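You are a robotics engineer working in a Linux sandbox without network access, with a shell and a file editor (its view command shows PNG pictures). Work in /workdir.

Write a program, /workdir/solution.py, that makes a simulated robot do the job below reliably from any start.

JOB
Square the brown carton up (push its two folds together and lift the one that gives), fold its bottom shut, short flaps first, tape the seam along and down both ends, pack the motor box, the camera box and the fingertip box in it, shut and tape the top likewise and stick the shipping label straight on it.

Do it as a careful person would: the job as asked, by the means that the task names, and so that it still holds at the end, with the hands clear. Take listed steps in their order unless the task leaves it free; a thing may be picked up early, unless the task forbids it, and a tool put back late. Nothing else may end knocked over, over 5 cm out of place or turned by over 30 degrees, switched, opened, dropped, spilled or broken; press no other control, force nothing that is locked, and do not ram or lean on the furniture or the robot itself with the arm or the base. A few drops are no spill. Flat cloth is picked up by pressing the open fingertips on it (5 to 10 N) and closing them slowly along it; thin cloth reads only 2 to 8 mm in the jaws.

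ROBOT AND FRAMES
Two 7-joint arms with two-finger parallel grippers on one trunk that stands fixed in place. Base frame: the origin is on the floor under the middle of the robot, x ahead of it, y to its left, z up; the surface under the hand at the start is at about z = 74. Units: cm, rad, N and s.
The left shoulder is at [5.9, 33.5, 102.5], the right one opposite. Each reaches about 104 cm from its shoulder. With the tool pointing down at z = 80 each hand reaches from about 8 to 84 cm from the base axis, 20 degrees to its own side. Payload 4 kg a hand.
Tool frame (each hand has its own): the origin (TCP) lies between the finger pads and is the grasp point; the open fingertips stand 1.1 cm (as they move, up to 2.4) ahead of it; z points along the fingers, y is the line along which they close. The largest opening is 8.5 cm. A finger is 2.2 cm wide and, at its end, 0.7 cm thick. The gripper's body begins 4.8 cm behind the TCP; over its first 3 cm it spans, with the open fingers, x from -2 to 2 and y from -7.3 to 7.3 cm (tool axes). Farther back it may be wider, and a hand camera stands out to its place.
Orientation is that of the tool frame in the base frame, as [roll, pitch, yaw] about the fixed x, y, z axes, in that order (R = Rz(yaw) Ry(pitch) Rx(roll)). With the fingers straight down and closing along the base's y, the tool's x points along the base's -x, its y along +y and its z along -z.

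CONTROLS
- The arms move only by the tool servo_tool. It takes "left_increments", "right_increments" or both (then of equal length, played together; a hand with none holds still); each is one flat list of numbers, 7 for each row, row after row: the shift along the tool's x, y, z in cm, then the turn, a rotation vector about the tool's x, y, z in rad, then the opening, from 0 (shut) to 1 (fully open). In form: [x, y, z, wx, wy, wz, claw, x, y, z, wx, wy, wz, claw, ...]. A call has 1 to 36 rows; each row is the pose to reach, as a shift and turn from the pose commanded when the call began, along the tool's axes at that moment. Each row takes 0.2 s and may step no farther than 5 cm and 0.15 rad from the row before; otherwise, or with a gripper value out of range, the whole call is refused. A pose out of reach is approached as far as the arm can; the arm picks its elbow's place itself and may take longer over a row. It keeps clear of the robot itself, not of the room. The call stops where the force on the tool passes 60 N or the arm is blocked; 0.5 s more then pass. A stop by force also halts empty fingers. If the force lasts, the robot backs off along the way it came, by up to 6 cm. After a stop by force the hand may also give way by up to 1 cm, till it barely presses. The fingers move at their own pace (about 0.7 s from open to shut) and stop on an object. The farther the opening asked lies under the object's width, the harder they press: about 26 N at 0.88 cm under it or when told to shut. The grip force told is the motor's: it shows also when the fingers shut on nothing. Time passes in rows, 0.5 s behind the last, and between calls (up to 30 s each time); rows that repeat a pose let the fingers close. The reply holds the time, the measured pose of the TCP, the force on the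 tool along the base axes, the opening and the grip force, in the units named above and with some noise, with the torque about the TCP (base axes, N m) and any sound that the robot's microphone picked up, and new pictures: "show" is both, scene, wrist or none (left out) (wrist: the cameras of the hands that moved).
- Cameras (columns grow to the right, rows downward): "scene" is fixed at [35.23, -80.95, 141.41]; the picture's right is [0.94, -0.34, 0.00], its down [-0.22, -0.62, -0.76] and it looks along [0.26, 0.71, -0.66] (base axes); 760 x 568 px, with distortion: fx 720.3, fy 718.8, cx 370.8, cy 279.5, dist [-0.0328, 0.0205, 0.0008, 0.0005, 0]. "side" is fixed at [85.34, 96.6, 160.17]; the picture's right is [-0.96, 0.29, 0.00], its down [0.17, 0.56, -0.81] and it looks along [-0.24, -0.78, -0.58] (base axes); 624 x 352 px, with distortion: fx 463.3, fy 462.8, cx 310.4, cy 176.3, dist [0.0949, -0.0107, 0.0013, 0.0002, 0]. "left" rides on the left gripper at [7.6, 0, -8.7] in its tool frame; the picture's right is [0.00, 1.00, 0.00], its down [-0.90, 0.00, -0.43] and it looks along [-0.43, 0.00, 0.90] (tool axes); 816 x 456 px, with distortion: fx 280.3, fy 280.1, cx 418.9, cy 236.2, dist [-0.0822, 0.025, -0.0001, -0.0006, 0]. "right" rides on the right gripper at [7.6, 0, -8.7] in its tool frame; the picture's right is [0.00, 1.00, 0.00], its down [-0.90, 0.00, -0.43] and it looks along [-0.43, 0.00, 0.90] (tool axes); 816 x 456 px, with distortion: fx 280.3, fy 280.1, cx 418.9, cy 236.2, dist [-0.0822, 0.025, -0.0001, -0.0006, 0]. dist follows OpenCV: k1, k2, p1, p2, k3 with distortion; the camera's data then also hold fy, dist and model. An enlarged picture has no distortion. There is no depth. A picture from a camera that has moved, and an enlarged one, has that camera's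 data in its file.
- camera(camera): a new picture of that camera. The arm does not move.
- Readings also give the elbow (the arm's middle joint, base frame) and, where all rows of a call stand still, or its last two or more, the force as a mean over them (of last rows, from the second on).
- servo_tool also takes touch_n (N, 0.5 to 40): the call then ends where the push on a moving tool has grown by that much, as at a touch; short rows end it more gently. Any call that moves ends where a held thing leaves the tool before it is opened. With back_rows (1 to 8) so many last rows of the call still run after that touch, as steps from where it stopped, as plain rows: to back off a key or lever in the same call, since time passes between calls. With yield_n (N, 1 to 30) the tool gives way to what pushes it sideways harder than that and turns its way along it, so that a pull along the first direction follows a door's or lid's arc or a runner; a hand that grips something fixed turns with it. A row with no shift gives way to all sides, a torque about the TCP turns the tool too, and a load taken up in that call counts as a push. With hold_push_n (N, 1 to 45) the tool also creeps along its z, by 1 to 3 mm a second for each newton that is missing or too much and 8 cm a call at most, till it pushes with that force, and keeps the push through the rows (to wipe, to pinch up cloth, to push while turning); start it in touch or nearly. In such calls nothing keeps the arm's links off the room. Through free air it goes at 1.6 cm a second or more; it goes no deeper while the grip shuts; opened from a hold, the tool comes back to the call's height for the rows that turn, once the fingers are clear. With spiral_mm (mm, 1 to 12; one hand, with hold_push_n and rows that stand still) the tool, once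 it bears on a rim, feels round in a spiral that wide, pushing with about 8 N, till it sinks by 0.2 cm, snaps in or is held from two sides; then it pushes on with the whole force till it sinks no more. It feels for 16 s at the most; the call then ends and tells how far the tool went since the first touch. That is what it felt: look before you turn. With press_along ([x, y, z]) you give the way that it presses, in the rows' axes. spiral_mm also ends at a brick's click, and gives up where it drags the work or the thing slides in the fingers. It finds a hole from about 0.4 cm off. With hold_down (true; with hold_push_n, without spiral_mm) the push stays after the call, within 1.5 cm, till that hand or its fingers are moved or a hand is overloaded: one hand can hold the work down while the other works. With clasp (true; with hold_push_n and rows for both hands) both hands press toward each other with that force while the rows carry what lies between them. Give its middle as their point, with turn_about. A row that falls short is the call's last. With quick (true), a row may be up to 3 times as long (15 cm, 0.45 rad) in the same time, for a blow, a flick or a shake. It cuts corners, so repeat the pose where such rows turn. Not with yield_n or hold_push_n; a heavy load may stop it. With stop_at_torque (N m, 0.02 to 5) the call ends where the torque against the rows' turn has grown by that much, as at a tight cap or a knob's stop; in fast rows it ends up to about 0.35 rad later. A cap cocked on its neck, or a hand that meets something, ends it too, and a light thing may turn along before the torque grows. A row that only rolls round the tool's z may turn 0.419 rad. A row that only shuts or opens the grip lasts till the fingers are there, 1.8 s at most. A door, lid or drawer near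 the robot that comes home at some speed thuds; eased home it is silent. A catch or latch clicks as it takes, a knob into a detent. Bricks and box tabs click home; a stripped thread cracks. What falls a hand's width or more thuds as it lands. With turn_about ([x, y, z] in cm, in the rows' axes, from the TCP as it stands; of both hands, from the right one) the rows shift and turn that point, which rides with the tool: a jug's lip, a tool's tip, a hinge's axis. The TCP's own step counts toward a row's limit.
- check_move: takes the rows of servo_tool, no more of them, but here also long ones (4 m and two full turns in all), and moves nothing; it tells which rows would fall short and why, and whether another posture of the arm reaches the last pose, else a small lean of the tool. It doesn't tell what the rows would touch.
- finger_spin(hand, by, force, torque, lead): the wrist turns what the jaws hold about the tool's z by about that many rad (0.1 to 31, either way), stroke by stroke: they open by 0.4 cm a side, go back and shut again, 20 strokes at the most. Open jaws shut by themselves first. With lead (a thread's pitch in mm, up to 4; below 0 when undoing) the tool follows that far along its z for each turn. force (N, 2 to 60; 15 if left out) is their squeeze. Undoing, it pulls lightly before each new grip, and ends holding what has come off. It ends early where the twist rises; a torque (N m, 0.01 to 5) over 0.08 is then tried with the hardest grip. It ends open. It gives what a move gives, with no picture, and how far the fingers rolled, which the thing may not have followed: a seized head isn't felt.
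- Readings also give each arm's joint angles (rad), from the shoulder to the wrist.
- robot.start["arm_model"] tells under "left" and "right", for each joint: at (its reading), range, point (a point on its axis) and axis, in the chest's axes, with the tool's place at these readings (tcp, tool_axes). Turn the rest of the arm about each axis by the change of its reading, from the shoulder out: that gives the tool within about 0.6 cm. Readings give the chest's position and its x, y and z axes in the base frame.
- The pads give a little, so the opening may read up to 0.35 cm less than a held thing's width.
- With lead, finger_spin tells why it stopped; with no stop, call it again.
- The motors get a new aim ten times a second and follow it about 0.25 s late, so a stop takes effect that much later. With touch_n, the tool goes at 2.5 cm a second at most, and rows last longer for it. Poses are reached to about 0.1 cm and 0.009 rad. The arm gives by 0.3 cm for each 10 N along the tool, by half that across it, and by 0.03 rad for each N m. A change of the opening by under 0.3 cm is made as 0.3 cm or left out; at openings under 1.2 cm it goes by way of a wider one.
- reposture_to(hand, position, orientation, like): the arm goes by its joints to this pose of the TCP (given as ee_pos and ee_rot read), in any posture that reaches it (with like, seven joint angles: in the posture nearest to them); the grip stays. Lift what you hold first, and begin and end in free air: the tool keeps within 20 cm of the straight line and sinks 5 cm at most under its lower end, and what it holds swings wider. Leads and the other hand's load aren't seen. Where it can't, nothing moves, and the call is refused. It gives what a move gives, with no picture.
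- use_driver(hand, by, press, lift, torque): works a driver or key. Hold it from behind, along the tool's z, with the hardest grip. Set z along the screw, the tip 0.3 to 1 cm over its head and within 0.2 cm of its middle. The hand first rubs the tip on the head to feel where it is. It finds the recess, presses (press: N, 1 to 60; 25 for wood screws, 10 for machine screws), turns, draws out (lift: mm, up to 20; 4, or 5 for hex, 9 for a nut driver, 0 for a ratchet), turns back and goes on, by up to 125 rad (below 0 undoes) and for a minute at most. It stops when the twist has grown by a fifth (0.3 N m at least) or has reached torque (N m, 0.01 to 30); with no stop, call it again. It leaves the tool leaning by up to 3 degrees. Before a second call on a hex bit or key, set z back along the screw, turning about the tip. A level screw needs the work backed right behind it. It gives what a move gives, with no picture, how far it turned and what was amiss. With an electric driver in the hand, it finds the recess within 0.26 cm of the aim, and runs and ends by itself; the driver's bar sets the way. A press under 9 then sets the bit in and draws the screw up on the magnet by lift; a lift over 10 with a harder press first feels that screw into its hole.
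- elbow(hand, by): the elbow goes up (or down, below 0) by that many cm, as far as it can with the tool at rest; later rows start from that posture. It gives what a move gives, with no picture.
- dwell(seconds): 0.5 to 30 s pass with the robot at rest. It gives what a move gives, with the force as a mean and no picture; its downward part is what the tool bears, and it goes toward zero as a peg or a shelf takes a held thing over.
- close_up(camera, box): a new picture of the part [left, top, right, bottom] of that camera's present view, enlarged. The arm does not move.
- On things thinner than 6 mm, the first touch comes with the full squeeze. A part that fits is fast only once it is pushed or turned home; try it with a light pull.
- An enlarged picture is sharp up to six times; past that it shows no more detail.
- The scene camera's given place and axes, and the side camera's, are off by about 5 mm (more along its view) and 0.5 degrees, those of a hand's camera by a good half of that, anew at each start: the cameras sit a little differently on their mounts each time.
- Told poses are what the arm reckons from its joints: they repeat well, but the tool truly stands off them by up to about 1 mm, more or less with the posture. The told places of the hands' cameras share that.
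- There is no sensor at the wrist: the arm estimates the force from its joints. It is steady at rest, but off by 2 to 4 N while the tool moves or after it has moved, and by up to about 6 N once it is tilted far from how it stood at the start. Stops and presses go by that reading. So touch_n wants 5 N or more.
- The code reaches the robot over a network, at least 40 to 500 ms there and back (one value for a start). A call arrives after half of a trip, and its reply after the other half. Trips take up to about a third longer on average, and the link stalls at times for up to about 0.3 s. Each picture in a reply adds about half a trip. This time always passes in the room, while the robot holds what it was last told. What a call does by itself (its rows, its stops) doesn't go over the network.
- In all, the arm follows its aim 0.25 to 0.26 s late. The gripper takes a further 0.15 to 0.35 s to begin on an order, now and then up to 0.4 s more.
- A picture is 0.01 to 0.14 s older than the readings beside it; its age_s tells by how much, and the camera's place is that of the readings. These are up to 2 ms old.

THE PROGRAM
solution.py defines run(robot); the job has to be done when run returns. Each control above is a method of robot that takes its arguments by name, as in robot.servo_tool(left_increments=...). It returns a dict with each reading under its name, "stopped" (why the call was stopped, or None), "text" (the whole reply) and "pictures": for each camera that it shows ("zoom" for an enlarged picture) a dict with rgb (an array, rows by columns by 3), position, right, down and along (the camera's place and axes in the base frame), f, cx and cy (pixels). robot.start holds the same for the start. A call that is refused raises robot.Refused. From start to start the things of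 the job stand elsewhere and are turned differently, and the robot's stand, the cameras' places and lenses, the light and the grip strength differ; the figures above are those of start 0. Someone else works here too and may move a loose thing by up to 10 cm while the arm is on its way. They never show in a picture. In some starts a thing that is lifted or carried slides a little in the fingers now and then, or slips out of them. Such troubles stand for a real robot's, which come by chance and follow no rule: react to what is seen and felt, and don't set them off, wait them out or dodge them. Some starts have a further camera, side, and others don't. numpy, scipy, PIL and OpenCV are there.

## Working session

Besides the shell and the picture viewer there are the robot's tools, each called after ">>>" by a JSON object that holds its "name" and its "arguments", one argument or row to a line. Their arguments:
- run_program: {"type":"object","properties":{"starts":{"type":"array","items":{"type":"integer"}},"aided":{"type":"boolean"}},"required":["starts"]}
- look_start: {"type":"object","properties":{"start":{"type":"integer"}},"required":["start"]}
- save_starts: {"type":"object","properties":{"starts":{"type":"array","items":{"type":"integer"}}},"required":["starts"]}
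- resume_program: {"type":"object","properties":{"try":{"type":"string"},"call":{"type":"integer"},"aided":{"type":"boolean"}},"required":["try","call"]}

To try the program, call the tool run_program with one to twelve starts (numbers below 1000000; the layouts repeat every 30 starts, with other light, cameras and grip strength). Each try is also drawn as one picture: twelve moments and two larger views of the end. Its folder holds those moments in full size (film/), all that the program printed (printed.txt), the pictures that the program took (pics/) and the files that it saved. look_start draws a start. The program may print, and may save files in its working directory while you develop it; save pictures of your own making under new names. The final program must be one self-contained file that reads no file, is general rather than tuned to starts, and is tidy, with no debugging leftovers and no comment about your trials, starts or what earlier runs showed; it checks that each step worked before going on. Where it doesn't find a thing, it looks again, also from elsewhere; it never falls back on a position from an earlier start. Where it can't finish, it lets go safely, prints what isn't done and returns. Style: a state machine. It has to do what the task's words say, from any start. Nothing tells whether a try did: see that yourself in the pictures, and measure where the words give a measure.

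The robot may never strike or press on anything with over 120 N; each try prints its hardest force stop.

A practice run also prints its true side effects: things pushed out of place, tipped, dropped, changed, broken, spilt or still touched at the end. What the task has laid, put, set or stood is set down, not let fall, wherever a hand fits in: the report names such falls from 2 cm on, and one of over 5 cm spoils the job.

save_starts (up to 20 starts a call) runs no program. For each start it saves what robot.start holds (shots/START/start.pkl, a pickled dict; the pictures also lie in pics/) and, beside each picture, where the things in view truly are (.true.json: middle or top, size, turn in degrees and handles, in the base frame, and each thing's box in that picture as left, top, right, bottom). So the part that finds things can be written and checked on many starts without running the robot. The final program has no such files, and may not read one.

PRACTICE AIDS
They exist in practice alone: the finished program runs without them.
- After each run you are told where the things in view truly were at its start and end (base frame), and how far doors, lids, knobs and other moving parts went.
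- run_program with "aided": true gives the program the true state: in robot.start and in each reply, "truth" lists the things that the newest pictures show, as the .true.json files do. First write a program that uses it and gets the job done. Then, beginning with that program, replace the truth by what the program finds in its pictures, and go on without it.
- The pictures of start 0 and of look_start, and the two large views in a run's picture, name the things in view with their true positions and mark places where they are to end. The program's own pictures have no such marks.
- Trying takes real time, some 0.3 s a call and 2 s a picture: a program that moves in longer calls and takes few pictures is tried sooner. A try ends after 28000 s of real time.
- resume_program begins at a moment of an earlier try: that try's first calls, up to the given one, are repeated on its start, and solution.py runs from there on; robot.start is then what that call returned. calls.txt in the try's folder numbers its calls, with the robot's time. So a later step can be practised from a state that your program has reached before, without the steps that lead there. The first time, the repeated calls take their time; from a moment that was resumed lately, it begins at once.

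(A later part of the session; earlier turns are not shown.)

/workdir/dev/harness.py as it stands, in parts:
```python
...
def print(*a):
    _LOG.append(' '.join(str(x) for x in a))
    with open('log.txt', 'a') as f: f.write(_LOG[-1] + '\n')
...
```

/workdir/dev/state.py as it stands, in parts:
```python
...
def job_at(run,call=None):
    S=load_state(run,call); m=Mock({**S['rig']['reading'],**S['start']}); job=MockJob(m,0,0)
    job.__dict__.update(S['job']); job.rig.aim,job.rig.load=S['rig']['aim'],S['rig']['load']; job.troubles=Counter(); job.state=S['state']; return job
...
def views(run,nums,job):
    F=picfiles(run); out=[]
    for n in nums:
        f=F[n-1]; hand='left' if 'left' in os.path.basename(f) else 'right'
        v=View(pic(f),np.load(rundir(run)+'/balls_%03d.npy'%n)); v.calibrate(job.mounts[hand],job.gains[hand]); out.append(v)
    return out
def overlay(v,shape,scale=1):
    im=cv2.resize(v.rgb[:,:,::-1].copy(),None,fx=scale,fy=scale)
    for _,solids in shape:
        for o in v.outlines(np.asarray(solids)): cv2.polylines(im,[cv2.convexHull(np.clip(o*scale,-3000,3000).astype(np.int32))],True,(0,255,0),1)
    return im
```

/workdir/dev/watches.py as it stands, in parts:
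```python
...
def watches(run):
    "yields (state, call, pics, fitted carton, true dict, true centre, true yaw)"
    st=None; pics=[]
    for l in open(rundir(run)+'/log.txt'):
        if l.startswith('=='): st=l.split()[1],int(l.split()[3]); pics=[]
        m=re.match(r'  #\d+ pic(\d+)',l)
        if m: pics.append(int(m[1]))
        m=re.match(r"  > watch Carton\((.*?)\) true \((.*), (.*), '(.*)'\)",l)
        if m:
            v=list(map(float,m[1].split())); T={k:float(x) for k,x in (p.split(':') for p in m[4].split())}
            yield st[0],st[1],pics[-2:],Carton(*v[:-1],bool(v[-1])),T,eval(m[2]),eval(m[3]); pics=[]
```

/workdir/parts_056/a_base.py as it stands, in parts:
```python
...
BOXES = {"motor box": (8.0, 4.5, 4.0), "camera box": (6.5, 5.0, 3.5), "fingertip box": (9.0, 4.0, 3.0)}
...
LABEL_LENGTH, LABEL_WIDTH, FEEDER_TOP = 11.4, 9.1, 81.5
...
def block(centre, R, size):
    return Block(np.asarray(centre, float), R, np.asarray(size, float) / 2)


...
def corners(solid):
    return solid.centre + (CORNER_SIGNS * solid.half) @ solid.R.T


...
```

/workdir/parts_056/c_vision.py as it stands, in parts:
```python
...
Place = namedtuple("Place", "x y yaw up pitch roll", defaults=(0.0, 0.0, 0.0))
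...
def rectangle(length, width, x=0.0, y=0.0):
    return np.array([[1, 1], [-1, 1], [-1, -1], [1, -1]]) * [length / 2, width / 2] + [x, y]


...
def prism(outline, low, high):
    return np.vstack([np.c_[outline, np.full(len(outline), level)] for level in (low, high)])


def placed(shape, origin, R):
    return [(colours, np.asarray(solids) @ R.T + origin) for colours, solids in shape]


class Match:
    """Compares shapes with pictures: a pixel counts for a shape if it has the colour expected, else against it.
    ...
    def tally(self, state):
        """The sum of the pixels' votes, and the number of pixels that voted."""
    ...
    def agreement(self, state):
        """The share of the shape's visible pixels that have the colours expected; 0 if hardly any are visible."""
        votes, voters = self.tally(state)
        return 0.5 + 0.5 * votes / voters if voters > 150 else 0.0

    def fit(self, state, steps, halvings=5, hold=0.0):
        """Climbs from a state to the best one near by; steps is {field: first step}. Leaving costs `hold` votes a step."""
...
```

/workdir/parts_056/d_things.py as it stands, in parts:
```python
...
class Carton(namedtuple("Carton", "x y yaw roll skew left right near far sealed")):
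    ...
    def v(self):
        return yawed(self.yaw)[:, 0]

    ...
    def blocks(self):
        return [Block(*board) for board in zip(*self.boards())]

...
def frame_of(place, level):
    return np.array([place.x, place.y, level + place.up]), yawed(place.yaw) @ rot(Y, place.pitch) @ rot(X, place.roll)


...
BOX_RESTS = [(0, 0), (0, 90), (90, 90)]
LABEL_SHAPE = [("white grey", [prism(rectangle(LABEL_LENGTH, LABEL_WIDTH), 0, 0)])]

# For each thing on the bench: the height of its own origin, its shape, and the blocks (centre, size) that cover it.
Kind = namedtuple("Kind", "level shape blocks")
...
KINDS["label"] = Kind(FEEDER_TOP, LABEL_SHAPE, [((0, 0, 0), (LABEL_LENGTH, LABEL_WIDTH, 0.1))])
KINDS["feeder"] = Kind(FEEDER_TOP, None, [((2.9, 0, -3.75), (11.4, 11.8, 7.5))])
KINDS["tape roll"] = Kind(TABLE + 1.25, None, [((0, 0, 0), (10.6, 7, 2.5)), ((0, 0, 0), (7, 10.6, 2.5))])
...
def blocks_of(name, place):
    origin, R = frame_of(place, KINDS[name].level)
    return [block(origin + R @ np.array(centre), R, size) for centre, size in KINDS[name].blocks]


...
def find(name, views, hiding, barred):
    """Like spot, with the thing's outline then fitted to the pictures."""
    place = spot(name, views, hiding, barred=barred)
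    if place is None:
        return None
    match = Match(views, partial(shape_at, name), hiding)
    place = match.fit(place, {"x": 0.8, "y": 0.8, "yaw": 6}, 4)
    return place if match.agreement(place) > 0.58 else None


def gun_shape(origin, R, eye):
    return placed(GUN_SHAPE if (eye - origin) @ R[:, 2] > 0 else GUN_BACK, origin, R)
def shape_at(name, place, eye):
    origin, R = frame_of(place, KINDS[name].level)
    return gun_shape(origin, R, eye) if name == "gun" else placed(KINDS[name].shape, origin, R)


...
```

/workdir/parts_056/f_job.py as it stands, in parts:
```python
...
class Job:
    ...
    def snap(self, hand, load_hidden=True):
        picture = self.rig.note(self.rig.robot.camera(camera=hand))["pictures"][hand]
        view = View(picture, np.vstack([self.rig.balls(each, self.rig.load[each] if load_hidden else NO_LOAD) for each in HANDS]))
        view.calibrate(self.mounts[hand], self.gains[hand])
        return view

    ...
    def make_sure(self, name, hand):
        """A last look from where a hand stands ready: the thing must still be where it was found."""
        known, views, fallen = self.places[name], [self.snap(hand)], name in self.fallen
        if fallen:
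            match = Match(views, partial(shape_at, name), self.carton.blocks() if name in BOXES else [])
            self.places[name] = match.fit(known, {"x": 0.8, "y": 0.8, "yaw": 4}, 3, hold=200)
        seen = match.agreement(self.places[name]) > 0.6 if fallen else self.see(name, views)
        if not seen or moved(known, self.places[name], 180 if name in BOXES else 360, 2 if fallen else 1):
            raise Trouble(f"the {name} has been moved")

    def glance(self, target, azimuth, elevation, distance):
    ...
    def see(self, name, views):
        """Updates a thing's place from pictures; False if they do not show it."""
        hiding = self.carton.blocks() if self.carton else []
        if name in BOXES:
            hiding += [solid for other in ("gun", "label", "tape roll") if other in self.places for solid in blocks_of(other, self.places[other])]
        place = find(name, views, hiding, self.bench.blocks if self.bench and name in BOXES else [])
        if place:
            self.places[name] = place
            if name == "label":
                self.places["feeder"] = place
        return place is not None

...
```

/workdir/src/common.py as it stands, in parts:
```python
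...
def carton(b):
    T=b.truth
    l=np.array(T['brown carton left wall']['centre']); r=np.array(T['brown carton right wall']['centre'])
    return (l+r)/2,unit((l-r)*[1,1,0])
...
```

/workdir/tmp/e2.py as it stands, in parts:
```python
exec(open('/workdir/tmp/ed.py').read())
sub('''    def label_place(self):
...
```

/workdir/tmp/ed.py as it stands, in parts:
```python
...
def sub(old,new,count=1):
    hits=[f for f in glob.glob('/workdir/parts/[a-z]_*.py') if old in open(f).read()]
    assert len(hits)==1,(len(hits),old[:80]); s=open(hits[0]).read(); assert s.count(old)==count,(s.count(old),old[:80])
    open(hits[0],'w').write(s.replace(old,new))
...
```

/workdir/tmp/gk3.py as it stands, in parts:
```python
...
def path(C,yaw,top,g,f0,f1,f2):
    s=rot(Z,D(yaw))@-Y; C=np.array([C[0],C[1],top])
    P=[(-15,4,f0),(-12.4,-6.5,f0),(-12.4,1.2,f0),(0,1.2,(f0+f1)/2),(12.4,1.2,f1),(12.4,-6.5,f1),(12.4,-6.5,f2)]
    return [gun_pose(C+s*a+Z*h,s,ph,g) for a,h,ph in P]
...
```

```bash
cd /workdir; cat > tmp/l1.py <<'E'
exec(open('/workdir/dev/state.py').read())
ims=[]
for run,call in (('056_start94',451),('056_start91',455)):
    job=job_at(run,call); V=views(run,[100,101],job); p=job.places['label']
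    ims.append(np.hstack([overlay(v,shape_at('label',p,v.position)+[('x',[corners(blocks_of('feeder',p)[0])])]) for v in V]))
cv2.imwrite('tmp/o.png',np.vstack(ims))
E
python tmp/l1.py; sed -n 672,690p runs/056_start94/log.txt | cut -c1-200; cat dev/harness.py | head -120
```

```text
  > tape_shows True
  > tape_contrasts [0.82, 0.8, 0.62, 0.62, 0.62, 0.62, 0.59, 0.58, 0.58, 0.78, 0.77]
  > tape_shows True
== take_label  call 451  t 1045  cpu 121
  #452 1048s look_for:3 repo l[43.6, 25.3, 102.6] F[-1.0, -2.0, 0.0] w8.51 
  #453 pic100 left
  > agreement 0.99 Place(47.5 17.9 2.2)
  > see label True Place(47.5 17.9 2.2) true None
  > plan left #6 cost 7.1
  #454 1052s take_label:5 repo l[32.5, 24.6, 86.5] F[-1.0, -1.0, -0.0] w8.51 
  #455 1056s take_label:5 repo l[36.4, 16.2, 91.2] F[0.0, 0.0, 1.0] w8.51 
  #456 1058s take_label:5 S l[36.4, 16.2, 91.2] F[0.0, 1.0, 1.0] w2.53 
  #457 pic101 left
  > agreement 0.94 Place(79.5 -1.6 81.0)
  > see label True Place(79.5 -1.6 81.0) true None
take_label: the label has been moved
  #458 1060s back_off:10 S l[34.7, 15.2, 107.6] F[-0.0, 1.0, 1.0] w2.53 
  #459 1062s back_off:10 S r[43.0, -32.8, 110.6] F[1.0, -1.0, -2.0] w5.96 
== take_label  call 459  t 1062  cpu 123


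# ---- dev harness
import sys, traceback, time
RESUMES = []
_LOG = []
def print(*a):
    _LOG.append(' '.join(str(x) for x in a))
    with open('log.txt', 'a') as f: f.write(_LOG[-1] + '\n')
def _r(x, n=1): return np.round(np.array(x, float), n).tolist()
class Spy:
    def __init__(s, robot, n=0):
        s.r, s.start, s.Refused, s.n, s.truth, s.pics, s.clock = robot, dict(robot.start), robot.Refused, n, {}, 0, 0
        s.job, s.left, s.rng = None, dict(INJECT), np.random.default_rng(int(abs(sum(robot.start['left_ee_pos']) * 1000)) + SALT)
    def inject(s, name, k, r, who):
        for h, held in (s.job.held.items() if s.job and name in ('servo_tool', 'reposture_to') else ()):
            kind = 'box' if held.name in BOXES else held.name
            if r['stopped'] or not (h + '_increments' in k or k.get('hand') == h) or 'touch_n' in k or s.left.get(kind, 0) < 1 or r[h + '_gripper_width'] > held.width + .3: continue
            state, line = who[-1].split(':')
            if state == 'back_off' or state == 'tape' and int(line) > 23 or kind == 'gun' and (s.job.grip.side or s.job.grip.camera > 0): continue
            if s.rng.random() < {'gun': .085, 'box': .11}[kind]:
                s.left[kind] -= 1
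                s.r.servo_tool(**{h + '_increments': [0, 0, 0, 0, 0, 0, .9] * 4}); r = dict(s.r.servo_tool(**{h + '_increments': [0, 0, 0, 0, 0, 0, 0] * 3})); s.n += 2
                r['stopped'] = 'INJECTED: the held thing left the tool'; print('inject', held.name, who[-1], _r(r[h + '_ee_pos'], 0))
        return r
    def __getattr__(s, name):
        def call(**k):
            who = [f.name + ':%d' % (f.lineno - getattr(Job, f.name).__code__.co_firstlineno) for f in traceback.extract_stack() if f.name in _STATES]
            try: r = getattr(s.r, name)(**k)
            except s.Refused as e:
                print('   REFUSED', name, str(e)[:60], k.get('hand'), _r(k.get('like', []), 2)); raise
            r = s.inject(name, k, r, who)
            s.n += 1; s.clock = r.get('clock', s.clock)
            for t in r.get('truth') or []: s.truth[t['name']] = t
            if 'left_joint angles' in r and name != 'camera':
                with open('q.txt', 'a') as f: f.write(repr((s.n, name, _r(r['left_joint angles'], 3), _r(r['right_joint angles'], 3))) + '\n')
            if name == 'camera':
                s.pics += 1; print('  #%d pic%d %s' % (s.n, s.pics, k['camera']))
            else:
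                hs = [h for h in HANDS if h + '_increments' in k or k.get('hand') == h]
                heard = [l for l in r['text'].split('\n') if l.startswith('heard')]
                print('  #%d %.0fs %s %s' % (s.n, r['clock'], who[-1] if who else '', 'S' if name == 'servo_tool' else name[:4]),
                      *['%s%s F%s w%.2f' % (h[0], _r(r[h + '_ee_pos']), _r(r[h + '_force'], 0), r[h + '_gripper_width']) for h in hs],
                      *heard, ('STOP ' + r['stopped'][:150]) if r['stopped'] else '')
            return r
        return call
_STATES = {'survey', 'place_flat', 'open_up', 'square', 'turn', 'fold_short', 'fold_bottom', 'fold_top', 'fetch_gun', 'tape', 'return_gun', 'check_tape',
           'pack', 'stow', 'take_label', 'lay_label', 'press_label', 'carry', 'pick', 'set_down', 'pull_free', 'back_off', 'let_go', 'watch', 'look_for', 'look_round'}
_STATES = {n for n in _STATES if hasattr(Job, n)}
_MAIN = _STATES - {'carry', 'pick', 'set_down', 'pull_free', 'back_off', 'let_go', 'watch', 'look_for', 'look_round'}
def _short(t): return '%s(%s)' % (type(t).__name__, ' '.join('%.1f' % v for v in (t[:3] if isinstance(t, Place) and not any(t[3:]) else t))) if t is not None else None
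def _truth_carton(spy):
    T = spy.truth; out = []
    for n, t in T.items():
        if n.startswith('brown carton ') and 'now' in t: out.append(''.join(w[0] for w in n.split()[2:]) + ':%.0f' % t['now'])
    c = [np.array(T[n]['centre']) for n in ('brown carton', 'brown carton back wall') if n in T]
    return (_r(np.mean(c, 0)) if len(c) == 2 else '?'), _r(T['brown carton']['yaw'] + 90) if 'brown carton' in T else '', ' '.join(sorted(out))
def _hook(job, spy):
    np.set_printoptions(precision=6, threshold=10 ** 6, linewidth=10 ** 6)
    def wrap_state(name):
        f = getattr(job, name)
        def g(*a, **k):
            if sys._getframe(1).f_code.co_name == 'run':
                st = {k_: v for k_, v in job.__dict__.items() if k_ != 'rig' and not callable(v)}
                st['visits'] = Counter(st['visits']); st['visits'][name] -= 1
                rig = dict(aim=job.rig.aim, load=job.rig.load, reading={k_: v for k_, v in job.rig.reading.items() if k_ not in ('pictures', 'truth', 'text', 'arm_model')})
                open('state_%03d_%s.txt' % (spy.n, name), 'w').write(repr(dict(job=st, rig=rig, n=spy.n, state=name, start={k_: spy.start[k_] for k_ in ('arm_model', 'chest position', 'chest axes')})))
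                print('== %s  call %d  t %.0f  cpu %.0f' % (name, spy.n, spy.clock, time.process_time()))
            return f(*a, **k)
        setattr(job, name, g)
    for name in _MAIN: wrap_state(name)
    def after(name, say):
        f = getattr(job, name, None)
        def g(*a, **k):
            spy.truth = {} if name == 'watch' else spy.truth
            try: r = f(*a, **k)
            except Trouble:
                print('  >', name, 'TROUBLE', say(None, *a)); raise
            print('  >', name, say(r, *a)); return r
        if f: setattr(job, name, g)
    names = {'gun': 'red tape gun', 'label': 'shipping label'}
    def seen(r, n, *a):
        t = spy.truth.get(names.get(n, n))
        return '%s %s %s true %s' % (n, r, _short(job.places.get(n) or job.packed.get(n)), t and (_r(t['centre']), t['yaw']))
    after('watch', lambda r, *a: '%s true %s' % (_short(job.carton), _truth_carton(spy)))
    after('see', seen); after('see_fallen', seen); after('gun_grip_at', lambda r, *a: r and _short(r[0])); after('lies_inside', seen)
    after('station', lambda r, *a: _short(r)); after('measure_grip', lambda r, *a: '%s %s' % (r, _short(job.grip)))
    after('confirm', lambda r, *a: '')
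    fit, agree = Match.fit, Match.agreement
    def agreement(m, state):
        a = agree(m, state)
        if sys._getframe(1).f_code.co_name not in ('measure_grip', 'find_fallen_gun', '<genexpr>'): print('  > agreement %.2f %s' % (a, _short(state)))
        return a
    Match.agreement = agreement
    travel = job.rig.travel
    def tr(hand, plan, blocks):
        if len(plan.path) > 1: print('  > plan %s #%d cost %.1f' % (hand, plan.index, plan.cost))
        return travel(hand, plan, blocks)
    job.rig.travel = tr
    for fn in _WATCHED:
        def wrapf(f, fn=fn):
            def g(*a, **k):
                r = f(*a, **k); print('  >', fn, _r(r, 2) if isinstance(r, np.ndarray) else r.front if isinstance(r, Bench) else _short(r) if isinstance(r, tuple) else r); return r
            return g
        if fn in globals(): globals()[fn] = wrapf(globals()[fn])
    snap = job.snap
    def sn(*a, **k):
        v = snap(*a, **k); np.save('balls_%03d.npy' % spy.pics, v.robot_balls); return v
    job.snap = sn
_WATCHED = ('tape_contrasts', 'label_on', 'find_bench', 'find_flat_carton', 'tape_shows')
def run(robot):
    spy = Spy(robot); state = 'survey'
    RESUME, stop_at = bool(RESUMES), STOP_AT
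    if RESUME:
        names = {**globals(), 'array': lambda x, shape=None, dtype=float: np.array(x, dtype).reshape(shape or np.shape(x)), 'float64': np.float64, 'nan': np.nan}
        S, stop_at = min(((eval(text, names), stop) for text, stop in RESUMES), key=lambda e: abs(e[0]['rig']['reading']['clock'] - robot.start['clock'])); spy.n = S['n']; state = S['state']
        spy.start = {**S['rig']['reading'], **S['start']}
    job = spy.job = Job(spy)
    if RESUME:
        job.__dict__.update(S['job']); job.rig.aim, job.rig.load = S['rig']['aim'], S['rig']['load']; job.troubles = Counter()
```

View /workdir/tmp/o.png

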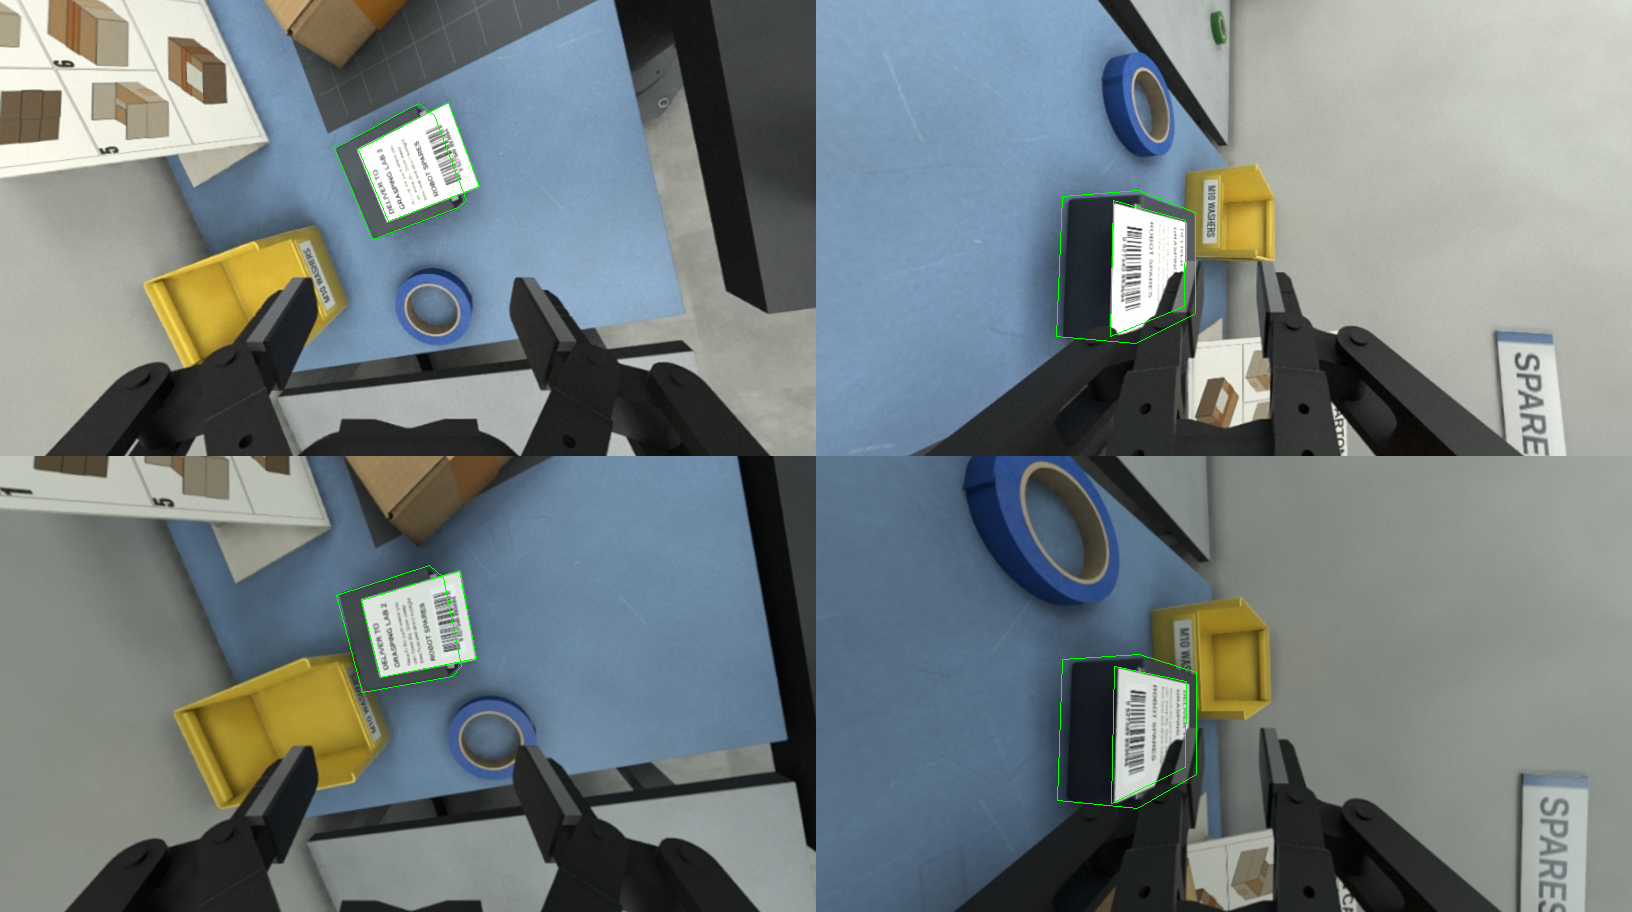

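```bash
cd /workdir; cat > tmp/l2.py <<'E'
exec(open('/workdir/dev/state.py').read())
FEED=[("dark",[corners(block((2.9,0,-3.75),np.eye(3),(11.4,11.8,7.5)))])]
for d in sorted(glob.glob('runs/04[4-7]_*')+glob.glob('runs/056_*')):
    fs=sorted(glob.glob(d+'/state_*_take_label.txt'))
    if not fs: continue
    run=os.path.basename(d); call=int(fs[0].split('_')[-3])
    try: job=job_at(run,call)
    except Exception as e: print(run,'ERR',e); continue
    txt=open(d+'/log.txt').read().split('== take_label')[1].split('== ')[0]
    pics=[int(n) for n in re.findall(r'pic(\d+) left',txt)]
    seen=re.findall(r'see label True Place\(([^)]*)\)',txt)
    if len(seen)<2: print(run,'few',seen); continue
    known=Place(*map(float,seen[0].split()))
    V=views(run,[pics[0],pics[-1]],job)
    out=[]
    for v in V:
        m=Match([v],partial(shape_at,'label'),job.carton.blocks())
        f=m.fit(known,{"x":0.8,"y":0.8,"yaw":4},3,hold=200)
        mf=Match([v],lambda p,e:placed(FEED+LABEL_SHAPE,*frame_of(p,FEEDER_TOP)),job.carton.blocks())
        md=Match([v],lambda p,e:placed(FEED+LABEL_SHAPE,*frame_of(p,FEEDER_TOP)),job.carton.blocks(),1)
        g=mf.fit(known,{"x":0.8,"y":0.8,"yaw":4},3,hold=200)
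        out.append('d %s a %.2f n %5d | %s a %.2f dark %.2f'%(np.round(np.array(f[:3])-known[:3],1),m.agreement(f),m.tally(f)[1],np.round(np.array(g[:3])-known[:3],1),mf.agreement(g),md.agreement(g)))
    print(run,re.findall(r'plan left #(\d+)',txt)[-1],' || '.join(out),flush=True)
E
python tmp/l2.py 2>&1 | cut -c1-200
```

```text
044_start0 2 d [0. 0. 0.] a 0.98 n  8516 | [ 0.1  0.1 -0.5] a 0.84 dark 0.54 || d [ 0.  -0.1  0. ] a 0.97 n  7704 | [0.  0.  0.5] a 0.92 dark 0.88
044_start17 2 d [0. 0. 0.] a 0.98 n  8590 | [0. 0. 0.] a 0.87 dark 0.65 || d [-0.2  0.   0. ] a 0.97 n  8198 | [-0.2  0.   0.5] a 0.93 dark 0.90
044_start21 0 d [0. 0. 0.] a 0.98 n  8724 | [0. 0. 0.] a 0.81 dark 0.44 || d [ 0.  -0.1  0. ] a 0.98 n  8881 | [0.1 0.  0. ] a 0.86 dark 0.78
044_start3 0 d [0.  0.  0.5] a 0.98 n  8631 | [0.  0.1 0. ] a 0.83 dark 0.53 || d [0.1 0.  0. ] a 0.98 n  8753 | [0.1 0.1 0.5] a 0.91 dark 0.86
045_start1 2 d [0.1 0.  0. ] a 1.00 n  8552 | [0.1 0.1 0. ] a 0.79 dark 0.36 || d [0.  0.1 0. ] a 0.99 n  7790 | [-0.1  0.1  0. ] a 0.88 dark 0.79
045_start11 0 d [0. 0. 0.] a 0.99 n  8458 | [0. 0. 0.] a 0.84 dark 0.53 || d [-0.1  0.   0. ] a 0.98 n  8549 | [-0.2  0.   0. ] a 0.90 dark 0.85
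045_start13 2 d [0. 0. 0.] a 0.99 n  8657 | [0. 0. 0.] a 0.80 dark 0.40 || d [0.  0.  0.5] a 0.98 n  7968 | [-0.1  0.1  0.5] a 0.90 dark 0.84
045_start18 6 d [0. 0. 0.] a 0.99 n  8934 | [0. 0. 0.] a 0.80 dark 0.40 || d [-0.1  0.1  0. ] a 0.97 n  6539 | [-0.1  0.  -0.5] a 0.94 dark 0.92
045_start2 2 d [0.  0.1 0. ] a 0.99 n  8759 | [0.  0.1 0. ] a 0.84 dark 0.52 || d [-0.1  0.1  0. ] a 0.98 n  8133 | [-0.2  0.1  0. ] a 0.94 dark 0.92
045_start27 0 d [0.1 0.  0. ] a 1.00 n  8429 | [0.2 0.  0. ] a 0.76 dark 0.27 || d [-0.1  0.   0. ] a 0.98 n  8543 | [-0.1  0.   0. ] a 0.89 dark 0.82
045_start4 6 d [0. 0. 0.] a 0.98 n  8246 | [0. 0. 0.] a 0.84 dark 0.55 || d [-0.1  0.   0. ] a 0.98 n  5951 | [-0.1  0.   0. ] a 0.93 dark 0.90
045_start5 0 d [-0.1  0.   0. ] a 1.00 n  8526 | [ 0.  -0.2  0. ] a 0.77 dark 0.31 || d [-0.2  0.1  0. ] a 0.99 n  8816 | [-0.3  0.1 -0.5] a 0.86 dark 0.76
045_start7 0 d [0.1 0.  0. ] a 0.99 n  8451 | [0.1 0.  0.5] a 0.83 dark 0.48 || d [ 0.  -0.2  0. ] a 0.98 n  8175 | [-0.2 -0.2  0. ] a 0.91 dark 0.88
045_start9 3 d [0. 0. 0.] a 0.99 n  8292 | [0. 0. 0.] a 0.85 dark 0.59 || d [ 0.   0.1 -0.5] a 0.99 n  9747 | [ 0.   0.1 -0.5] a 0.90 dark 0.85
047_start12 1 d [-0.1  0.1  0. ] a 0.98 n  8695 | [-0.1  0.1  0.5] a 0.86 dark 0.63 || d [0. 0. 0.] a 0.98 n  8920 | [ 0.  -0.1  0. ] a 0.90 dark 0.84
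047_start15 3 d [0.1 0.  0. ] a 0.99 n  8367 | [0.1 0.  0. ] a 0.79 dark 0.38 || d [-0.1  0.   0. ] a 0.99 n 10015 | [-0.1  0.   0. ] a 0.90 dark 0.84
047_start16 3 d [0. 0. 0.] a 0.98 n  8573 | [0.  0.1 0. ] a 0.83 dark 0.50 || d [-0.1  0.1  0. ] a 0.97 n 10738 | [-0.1  0.   0. ] a 0.91 dark 0.88
047_start19 1 d [0. 0. 0.] a 0.98 n  8740 | [0. 0. 0.] a 0.86 dark 0.61 || d [0. 0. 0.] a 0.98 n  8943 | [ 0.  -0.1 -0.5] a 0.91 dark 0.87
056_start101 3 d [-0.1  0.   0. ] a 0.98 n  8549 | [-0.1  0.   0. ] a 0.85 dark 0.57 || d [-0.2  0.1  0. ] a 0.98 n 10136 | [-0.2  0.   0. ] a 0.91 dark 0.86
056_start108 6 d [0. 0. 0.] a 0.98 n  9073 | [0. 0. 0.] a 0.86 dark 0.62 || d [0. 0. 0.] a 0.97 n  7004 | [-0.1  0.   0. ] a 0.92 dark 0.89
056_start111 2 d [0. 0. 0.] a 0.99 n  8753 | [0. 0. 0.] a 0.84 dark 0.53 || d [-0.1 -0.1  0. ] a 0.98 n  7946 | [-0.1 -0.1  0. ] a 0.91 dark 0.86
056_start113 1 d [0. 0. 0.] a 0.99 n  8286 | [0.  0.1 0.5] a 0.86 dark 0.59 || d [-0.1  0.1  0. ] a 0.99 n  8219 | [-0.1  0.   0. ] a 0.92 dark 0.88
056_start114 0 d [0. 0. 0.] a 0.99 n  8395 | [0. 0. 0.] a 0.85 dark 0.56 || d [-0.4  0.   0. ] a 0.99 n  8874 | [-0.5  0.   0. ] a 0.88 dark 0.81
056_start117 1 d [0. 0. 0.] a 0.99 n  8626 | [0. 0. 0.] a 0.82 dark 0.49 || d [0.1 0.1 0. ] a 0.98 n  8810 | [0.1 0.1 0. ] a 0.91 dark 0.86
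056_start118 3 d [0. 0. 0.] a 0.99 n  8574 | [0. 0. 0.] a 0.86 dark 0.61 || d [0. 0. 0.] a 0.99 n  9978 | [-0.1 -0.1  0. ] a 0.90 dark 0.85
056_start119 1 d [0. 0. 0.] a 0.98 n  8701 | [0.  0.1 0. ] a 0.81 dark 0.43 || d [-0.2  0.   0. ] a 0.97 n  9068 | [-0.2 -0.1 -0.5] a 0.91 dark 0.88
056_start90 3 d [0. 0. 0.] a 0.96 n  8811 | [0. 0. 0.] a 0.84 dark 0.60 || d [0.  0.1 0. ] a 0.97 n 10732 | [ 0.   0.  -0.5] a 0.91 dark 0.87
056_start91 6 d [ 0.  -0.1  0. ] a 0.99 n  8691 | [ 0.  -0.1  0.5] a 0.81 dark 0.45 || d [0.2 0.  0. ] a 0.96 n  5956 | [ 0.1 -0.1  0. ] a 0.93 dark 0.91
056_start93 2 d [0. 0. 0.] a 0.98 n  8595 | [0. 0. 0.] a 0.88 dark 0.66 || d [-0.1  0.   0. ] a 0.98 n  7734 | [-0.1  0.1  0. ] a 0.93 dark 0.89
056_start94 6 d [ 0.  -0.1  0. ] a 0.99 n  8489 | [0. 0. 0.] a 0.78 dark 0.36 || d [-0.1  0.   0. ] a 0.96 n  5711 | [-0.1 -0.2  0. ] a 0.91 dark 0.86
```

```bash
cd /workdir; cat > tmp/e1.py <<'E'
exec(open('/workdir/tmp/ed.py').read())
sub('''KINDS["feeder"] = Kind(FEEDER_TOP, None, [((2.9, 0, -3.75), (11.4, 11.8, 7.5))])''',
    '''KINDS["feeder"] = Kind(FEEDER_TOP, FEEDER_RIM, [((2.9, 0, -3.75), (11.4, 11.8, 7.5))])''')
sub('''LABEL_SHAPE = [("white grey", [prism(rectangle(LABEL_LENGTH, LABEL_WIDTH), 0, 0)])]
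''','''LABEL_SHAPE = [("white grey", [prism(rectangle(LABEL_LENGTH, LABEL_WIDTH), 0, 0)])]
FEEDER_RIM = [("dark grey", [prism(rectangle(2.2, 11, 7.2), 0, 0)])]
''')
sub('''    """Like spot, with the thing's outline then fitted to the pictures."""''','''    """Like spot, with the thing's outline then fitted to the pictures; the label must have the feeder's rim behind it."""''')
sub('''    place = match.fit(place, {"x": 0.8, "y": 0.8, "yaw": 6}, 4)
    return place if match.agreement(place) > 0.58 else None
''','''    place = match.fit(place, {"x": 0.8, "y": 0.8, "yaw": 6}, 4)
    if name == "label" and Match(views, partial(shape_at, "feeder"), hiding).agreement(place) < 0.58:
        return None
    return place if match.agreement(place) > 0.58 else None
''')
sub('''self.bench.blocks if self.bench and name in BOXES else [])''','''self.bench.blocks if self.bench and name != "gun" else [])''')
sub('''        known, views, fallen = self.places[name], [self.snap(hand)], name in self.fallen
        if fallen:
            match = Match(views, partial(shape_at, name), self.carton.blocks() if name in BOXES else [])
            self.places[name] = match.fit(known, {"x": 0.8, "y": 0.8, "yaw": 4}, 3, hold=200)
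        seen = match.agreement(self.places[name]) > 0.6 if fallen else self.see(name, views)
''','''        known, views, fallen = self.places[name], [self.snap(hand)], name in self.fallen
        if fallen or name == "label":
            match = Match(views, partial(shape_at, name), self.carton.blocks() if name in BOXES else [])
            self.places[name] = match.fit(known, {"x": 0.8, "y": 0.8, "yaw": 4}, 3, hold=200)
            seen = match.agreement(self.places[name]) > (0.6 if fallen else 0.85)
        else:
            seen = self.see(name, views)
''')
E
python tmp/e1.py; cat tmp/ed.py; cat > tmp/l3.py <<'E'
exec(open('/workdir/dev/state.py').read())
import multiprocessing as mp
def one(d):
    run=os.path.basename(d); lines=open(d+'/log.txt').read().split('\n'); out=[]; pics=[]; call=0; first=True
    for l in lines:
        m=re.match(r'== \w+  call (\d+)',l)
        if m: call=int(m[1])
        m=re.match(r'  #\d+ pic(\d+)',l)
        if m: pics.append(int(m[1]))
        m=re.match(r'  > see label (\w+) Place\(([^)]*)\)',l)
        if m:
            job=job_at(run,max(call,25)); old=Place(*map(float,m[2].split()))
            V=views(run,pics[-8:] if first else pics[-1:],job); hid=[] if first else job.carton.blocks(); first=False
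            p=find('label',V,hid,job.bench.blocks)
            rim=Match(V,partial(shape_at,'feeder'),hid).agreement(old)
            out.append('%s%.2f:%s'%('' if m[1]=='True' else '!',rim,'None' if p is None else '%.1f'%np.hypot(p.x-old.x,p.y-old.y)))
    return run+' '+'  '.join(out)
def safe(d):
    try: return one(d)
    except Exception as e: return d+' ERR '+repr(e)[:80]
with mp.get_context('fork').Pool(4) as P:
    for r in P.imap(safe,sorted(glob.glob('runs/04[4-7]_*')+glob.glob('runs/056_*'))): print(r,flush=True)
E
nproc; sed -i 's/^import multiprocessing as mp/import multiprocessing as mp; __name__="__main__"/' tmp/l3.py; timeout 550 python tmp/l3.py 2>&1 | cut -c1-200
```

```text
import glob
def sub(old,new,count=1):
    hits=[f for f in glob.glob('/workdir/parts/[a-z]_*.py') if old in open(f).read()]
    assert len(hits)==1,(len(hits),old[:80]); s=open(hits[0]).read(); assert s.count(old)==count,(s.count(old),old[:80])
    open(hits[0],'w').write(s.replace(old,new))
def redef(name,new):
    """replace a def (top-level or method) by new text"""
    import re
    for f in glob.glob('/workdir/parts/[a-z]_*.py'):
        L=open(f).read().split('\n'); idx=[i for i,l in enumerate(L) if re.match(r'( {4})?def %s\('%name,l) and (l.startswith(' ')==new.startswith(' ') or not new)]
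        if not idx: continue
        assert len(idx)==1,(name,idx); i=idx[0]; ind=len(L[i])-len(L[i].lstrip()); j=i+1
        while j<len(L) and (not L[j].strip() or len(L[j])-len(L[j].lstrip())>ind): j+=1
        if new:
            while not L[j-1].strip(): j-=1
        L[i:j]=new.rstrip('\n').split('\n') if new else []; open(f,'w').write('\n'.join(L)); return
    raise KeyError(name)
2
044_start0 0.93:0.1  0.95:0.1  0.98:0.0  0.89:0.0
044_start11 0.88:0.0  0.89:0.0
044_start17 0.92:0.0  0.96:0.1  0.98:0.0  0.85:0.0
044_start21 0.85:0.0  0.83:0.0  0.87:0.0  0.67:0.0
044_start3 0.85:0.0  0.87:0.0  0.97:0.0  0.83:0.0
044_start7 0.85:0.0
045_start1 0.93:0.0  0.94:0.1  0.88:0.1  0.55:None
045_start11 0.89:0.0  0.80:0.0  0.90:0.0  0.80:0.0
045_start13 0.90:0.0  0.83:0.0  0.91:0.0  0.75:0.0
045_start18 0.94:0.0  0.91:0.1  0.85:0.0  0.75:0.0
045_start2 0.84:0.1  0.90:0.0  0.94:0.1  0.85:0.0
045_start23 0.85:0.0
045_start24 0.84:0.0  0.84:0.0
045_start27 0.89:0.0  0.87:0.0  0.74:0.0  0.76:0.0
045_start4 0.87:0.1  0.81:0.0  0.93:0.0  0.74:0.0
045_start5 0.85:0.0  0.76:0.0  0.68:0.0  0.59:0.0
045_start7 0.87:0.0  0.87:0.0  0.94:0.1  0.82:0.1
045_start9 0.88:0.0  0.90:0.1  0.99:0.0  0.84:0.1
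046_start23 
047_start10 0.95:0.0
047_start12 0.91:0.0  0.90:0.1  0.97:0.1  0.70:0.0
047_start14 0.89:0.0
047_start15 0.93:0.0  0.81:0.0  0.89:0.0  0.82:0.0
047_start16 0.93:0.0  0.91:0.0  0.95:0.1  0.88:0.0
047_start19 0.87:0.0  0.89:0.0  0.95:0.0  0.83:0.0
047_start20 0.84:0.0  0.81:0.0
047_start22 0.93:0.1
047_start25 0.87:0.1  0.96:0.0
047_start26 0.90:0.1
047_start6 0.89:0.0  0.94:0.0
047_start8 0.89:0.0
056_start101 0.91:0.1  0.87:0.0  0.81:0.0  0.91:0.1  0.83:0.0
056_start108 0.90:0.0  0.89:0.0  0.91:0.1  0.97:0.0  0.71:0.0
056_start111 0.91:0.0  0.98:0.0  0.91:0.0  0.97:0.0  0.82:0.0
056_start113 0.83:0.0  0.85:0.0  0.86:0.0  0.96:0.1  0.83:0.0
056_start114 0.80:0.0  0.87:0.1  0.84:0.0  0.95:0.0  0.73:0.0
056_start117 0.85:0.0  0.95:0.0  0.93:0.0  0.95:0.0  0.84:0.0
056_start118 0.89:0.0  0.88:0.0  0.75:0.0  0.96:0.0  0.83:0.0
056_start119 0.81:0.0  0.81:0.0  0.96:0.0  0.89:0.0  0.87:0.0
056_start90 0.92:0.1  0.94:0.0  0.91:0.0  0.97:0.1  0.90:0.0
056_start91 0.92:0.0  0.87:0.0  0.82:0.0  0.91:0.0  0.40:28.8  0.22:None  0.50:None  0.51:None
056_start93 0.87:0.0  0.94:0.0  0.92:0.0  0.96:0.0  0.82:0.1
056_start94 0.87:0.0  0.86:0.0  0.91:0.0  0.84:0.1  0.50:37.5  0.47:None  0.19:None  0.57:None
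```

```bash
cd /workdir; python - <<'E'
exec(open('/workdir/tmp/ed.py').read())
sub('''hiding).agreement(place) < 0.58:''','''hiding).agreement(place) < 0.6:''')
E
awk '/== return_gun  call 4[12]/{f=1} f' runs/056_start90/log.txt | cut -c1-200 | head -90; ls runs/056_start90 | grep -v balls | tr '\n' ' '; grep -n "def gun_returns" -B22 -A32 parts/e_paths.py
```

```text
== return_gun  call 423  t 1054  cpu 93
  #424 pic97 right
  > measure_grip True Grip(-6.8 1.2 43.9 0.0 -1.0)
  > plan right #0 cost 4.5
  #425 1060s return_gun:6 repo r[51.9, -20.8, 116.5] F[1.0, -3.0, -4.0] w2.20 
  #426 1064s return_gun:6 repo r[46.3, -53.3, 107.9] F[2.0, -1.0, -2.0] w2.20 
  #427 1068s return_gun:6 repo r[49.7, -54.5, 91.1] F[1.0, -3.0, 3.0] w0.00 STOP stopped (right hand): the held thing left the tool; the commanded pose is now the measured one
return_gun: stopped (right hand): the held thing left the tool; the commanded pose is now the measured one
The gun has slipped from the jaws.
  #428 1070s back_off:10 S r[48.4, -54.7, 108.7] F[-1.0, -3.0, 2.0] w0.00 
== return_gun  call 428  t 1070  cpu 95
  #429 pic98 right
  > measure_grip False Grip(-6.8 1.2 43.9 0.0 -1.0)
== fetch_gun  call 429  t 1070  cpu 95
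  #430 1072s look_for:3 repo r[48.2, -54.5, 96.4] F[0.0, -1.0, 0.0] w0.00 
  #431 pic99 right
  > see_fallen gun True Place(59.7 -64.0 33.3 -0.7 -3.0 180.0) true None
  #432 1081s look_for:9 repo r[59.7, -64.1, 96.9] F[3.0, -1.0, -0.0] w0.00 
  #433 pic100 right
  #434 1086s look_for:9 repo r[55.4, -65.1, 96.4] F[-0.0, -1.0, 1.0] w0.00 
  #435 pic101 right
  > see_fallen gun True Place(59.6 -63.8 33.6 -0.5 -3.0 179.4) true None
  > gun_grip_at None
  > plan right #3 cost 1.1
  #436 1091s pull_free:26 repo r[63.2, -62.6, 93.8] F[1.0, 0.0, 1.0] w0.00 
  #437 1092s pull_free:26 S r[63.2, -62.6, 93.8] F[1.0, 0.0, 0.0] w0.00 
  #438 pic102 right
  > agreement 0.89 Place(59.5 -63.8 33.6 -0.5 -3.0 179.4)
  #439 1094s pull_free:28 S r[63.2, -62.6, 83.4] F[2.0, -2.0, -0.0] w0.00 
  #440 1096s pull_free:30 S r[63.3, -62.6, 82.2] F[3.0, -2.0, 6.0] w0.00 
  #441 1097s pull_free:31 S r[63.4, -62.6, 82.2] F[4.0, -1.0, 7.0] w0.00 
  #442 1099s pull_free:31 S r[63.4, -62.6, 82.2] F[4.0, -2.0, 8.0] w0.00 
  #443 1102s pull_free:31 S r[60.4, -52.1, 82.1] F[2.0, 0.0, 7.0] w0.00 
  #444 1104s pull_free:33 S r[60.4, -52.0, 93.9] F[0.0, 1.0, -0.0] w0.00 
== fetch_gun  call 444  t 1104  cpu 99
  #445 1106s look_for:3 repo r[56.2, -53.3, 99.5] F[-0.0, -0.0, -0.0] w0.00 
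  #446 pic103 right
  > see_fallen gun True Place(56.6 -53.9 41.2 -0.3 -2.6 182.5) true None
  #447 1111s look_for:9 repo r[58.1, -58.0, 96.8] F[3.0, -1.0, 0.0] w0.00 
  #448 pic104 right
  #449 1117s look_for:9 repo r[52.4, -55.0, 96.8] F[1.0, -1.0, -1.0] w0.00 
  #450 pic105 right
  > see_fallen gun True Place(56.7 -53.9 41.4 -0.3 -3.8 181.2) true None
  > gun_grip_at Grip(-7.3 0.8 45.0 -180.0 -1.0)
  > plan right #0 cost 4.9
  #451 1134s fetch_gun:17 repo r[50.0, -57.5, 88.9] F[0.0, -4.0, 1.0] w0.00 
  #452 1135s fetch_gun:17 S r[50.0, -57.4, 88.9] F[-0.0, -3.0, 2.0] w6.01 
  #453 1136s fetch_gun:18 S r[50.1, -57.5, 81.8] F[-1.0, -3.0, 3.0] w6.01 
  #454 pic106 right
  > agreement 0.91 Place(56.9 -54.0 40.9 -0.3 -3.8 181.2)
  #455 1140s fetch_gun:21 S r[50.2, -57.5, 76.9] F[-0.0, -1.0, 2.0] w6.01 
  #456 1142s fetch_gun:22 S r[50.2, -57.5, 76.9] F[-0.0, -1.0, 2.0] w2.20 
  #457 1144s fetch_gun:26 S r[50.1, -57.5, 87.9] F[0.0, -3.0, -2.0] w2.20 
== return_gun  call 457  t 1144  cpu 103
  #458 pic107 right
  > measure_grip True Grip(-7.3 0.9 42.9 -180.0 -1.0)
  > plan right #9 cost 2.7
  #459 1148s return_gun:6 repo r[49.6, -56.2, 89.7] F[3.0, -4.0, -3.0] w2.20 
  #460 1149s return_gun:6 repo r[49.2, -55.0, 91.7] F[-0.0, -2.0, -3.0] w2.20 
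  #461 1151s return_gun:6 repo r[48.7, -53.8, 93.6] F[-0.0, -2.0, -2.0] w2.20 
  #462 1152s return_gun:6 S r[48.7, -53.7, 93.5] F[-0.0, -2.0, -3.0] w2.20 
  #463 pic108 right
  > measure_grip True Grip(-7.4 0.9 43.5 -180.0 -1.0)
  #464 1154s return_gun:10 S r[48.6, -53.6, 87.5] F[0.0, -2.0, -0.0] w2.20 
  #465 1157s return_gun:11 S r[48.7, -53.6, 82.4] F[-1.0, -2.0, 4.0] w2.20 STOP stopped in row 13 (right hand): the force on the tool changed by as much as was asked; the commanded pose now lies on th
  #466 1159s return_gun:15 S r[48.6, -53.7, 82.3] F[0.0, -3.0, 3.0] w4.64 
  #467 1162s return_gun:20 S r[44.9, -56.5, 96.2] F[0.0, -4.0, 2.0] w4.64 
== fetch_gun  call 467  t 1162  cpu 105
  #468 1165s look_for:3 repo r[45.2, -58.4, 96.4] F[0.0, -3.0, 2.0] w4.64 
  #469 pic109 right
  > see_fallen gun True Place(34.0 -52.0 175.8 2.1 -22.0 -87.5) true None
  #470 1169s look_for:9 repo r[31.9, -62.7, 96.6] F[1.0, -1.0, 0.0] w4.64 
  #471 pic110 right
  #472 1180s look_for:9 repo r[29.7, -53.1, 99.2] F[1.0, -1.0, 1.0] w4.64 
  #473 pic111 right
  > see_fallen gun True Place(51.9 -54.8 344.0 2.4 -22.4 -87.5) true None
  > gun_grip_at Grip(-6.2 0.3 0.0 -90.0 -1.0)
  > plan right #8 cost 6.9
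  #474 1186s fetch_gun:17 repo r[27.2, -52.8, 87.6] F[2.0, 0.0, -1.0] w4.64 
  #475 1189s fetch_gun:17 repo r[45.7, -53.1, 90.8] F[1.0, -1.0, 2.0] w4.64 
  #476 1190s fetch_gun:17 S r[45.6, -53.0, 90.9] F[1.0, -2.0, 2.0] w5.96 
  #477 1192s fetch_gun:18 S r[45.6, -53.1, 83.8] F[1.0, -2.0, 2.0] w5.96 
  #478 pic112 right
  > agreement 0.90 Place(51.4 -54.8 344.0 2.4 -22.4 -87.5)
  #479 1196s fetch_gun:21 S r[45.2, -53.1, 78.9] F[0.0, -2.0, 1.0] w5.96 
  #480 1198s fetch_gun:22 S r[45.2, -53.1, 78.9] F[0.0, -3.0, 1.0] w3.43 
  #481 1199s fetch_gun:26 S r[45.1, -53.1, 89.8] F[0.0, -3.0, -2.0] w3.41 
== return_gun  call 481  t 1199  cpu 109
  #482 pic113 right
  > measure_grip True Grip(-6.2 0.3 1.8 -90.0 -1.0)
calls.txt film film.png log.txt pics printed.txt q.txt solution.py state_000_survey.txt state_015_place_flat.txt state_024_place_flat.txt state_028_open_up.txt state_038_square.txt state_058_square.txt state_068_turn.txt state_081_turn.txt state_085_fold_short.txt state_096_fold_short.txt state_100_fold_bottom.txt state_109_fold_bottom.txt state_114_fetch_gun.txt state_125_tape.txt state_176_return_gun.txt state_188_check_tape.txt state_196_turn.txt state_212_turn.txt state_227_turn.txt state_233_pack.txt state_246_stow.txt state_256_pack.txt state_270_stow.txt state_280_pack.txt state_294_stow.txt state_304_fold_short.txt state_304_pack.txt state_317_fold_short.txt state_321_fold_top.txt state_338_fold_top.txt state_342_fetch_gun.txt state_354_tape.txt state_355_return_gun.txt state_364_fetch_gun.txt state_373_tape.txt state_423_return_gun.txt state_428_return_gun.txt state_429_fetch_gun.txt state_444_fetch_gun.txt state_457_return_gun.txt state_467_fetch_gun.txt state_481_return_gun.txt state_491_fetch_gun.txt state_506_return_gun.txt state_516_check_tape.txt state_520_take_label.txt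 state_533_lay_label.txt state_547_press_label.txt 190-
191-
192-def holding_gun(origin, axes, grip, opening=0.0):
193-    p, R = hand_on_gun(grip)
194-    return Pose(origin + axes @ p, axes @ R, opening)
195-
196-
197-def gun_taking(place, grip):
198-    down = holding_gun(*frame_of(place, GUN_LEVEL), grip, 0.7)
199-    return [above(down, 12), above(down, 5), down]
200-
201-
202-def makeshift_grips(place):
203-    """Grips, with their costs, on a gun that lies on another side or so that the proper grip is out of reach."""
204-    (origin, R), grips = frame_of(place, GUN_LEVEL), []
205-    for lean, camera, back in product((45, 25, 0, -20), (-1, 1), (0, 2.5)):
206-        along = -6.2 - abs(lean) / 40 - back
207-        height = origin[2] + R[2] @ (HANDLE * Y + X * along) - TABLE
208-        grips.append((5 + (45 - lean) / 40 + camera / 2 + back / 2, Grip(along, max(0.3, 2.9 - height), lean, wrap(90 * round(place.roll / 90)), camera)))
209-    return grips
210-
211-
212:def gun_returns(home, grip):
213-    """Options to lay the gun down and leave it; one that cannot be tipped over is at least turned to lie handier."""
214-    options, points = [], np.vstack([np.vstack(solids) for _, solids in GUN_BACK])
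215-    for roll, turn in product((*TIPPING[grip.side], grip.side), (0, 20, -20, 45, -45, 75, -75) if grip.side else (0, 15, -15)):
216-        origin, R = frame_of(home._replace(yaw=home.yaw + turn, roll=roll), TABLE)
217-        down = holding_gun(origin - Z * (points @ R[2]).min(), R, grip)
218-        out = opened(shifted(down, -down.R[:, 2] * 5), 0.55) if grip.side else opened(above(down, 3), 0.7)
219-        options.append((abs(turn) / 25 + 9 * (roll == grip.side) if grip.side else abs(turn) / 4, [above(down, 11), above(down, 5), down, out, above(out, 13)]))
220-    return options
221-
222-
223-def gun_load(grip):
224-    p, R = hand_on_gun(grip)
225-    return np.c_[(GUN_BALLS[:, :3] - p) @ R, GUN_BALLS[:, 3]]
226-
227-
228-def taping(carton, way, grip):
229-    path = []
230-    for u, up, slope in way:
231-        x, y = -carton.u * cos(slope) - Z * sin(slope), Z * cos(slope) - carton.u * sin(slope)
232-        axes = np.stack([x, y, np.cross(x, y)], 1)
233-        path.append(holding_gun(carton.at(u, up=SHUT_TOP + up) - axes @ ROLLER, axes, grip))
234-    return path
235-
236-
237-def holding_box(name, place, lean, offset, margin):
238-    """A hand round a box, its camera along the box's length and leaning that way, `margin` wider open than the box."""
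239-    (_, width, height), along = size_of(name, place), yawed(place.yaw) @ X
240-    top = frame_of(place, KINDS[name].level)[0] + Z * (height / 2 - 0.3)
241-    return Pose(top + along * offset, leaning(along, lean), (width + margin) / STROKE)
242-
243-
244-def slots_for(name, rest, carton, packed):
```

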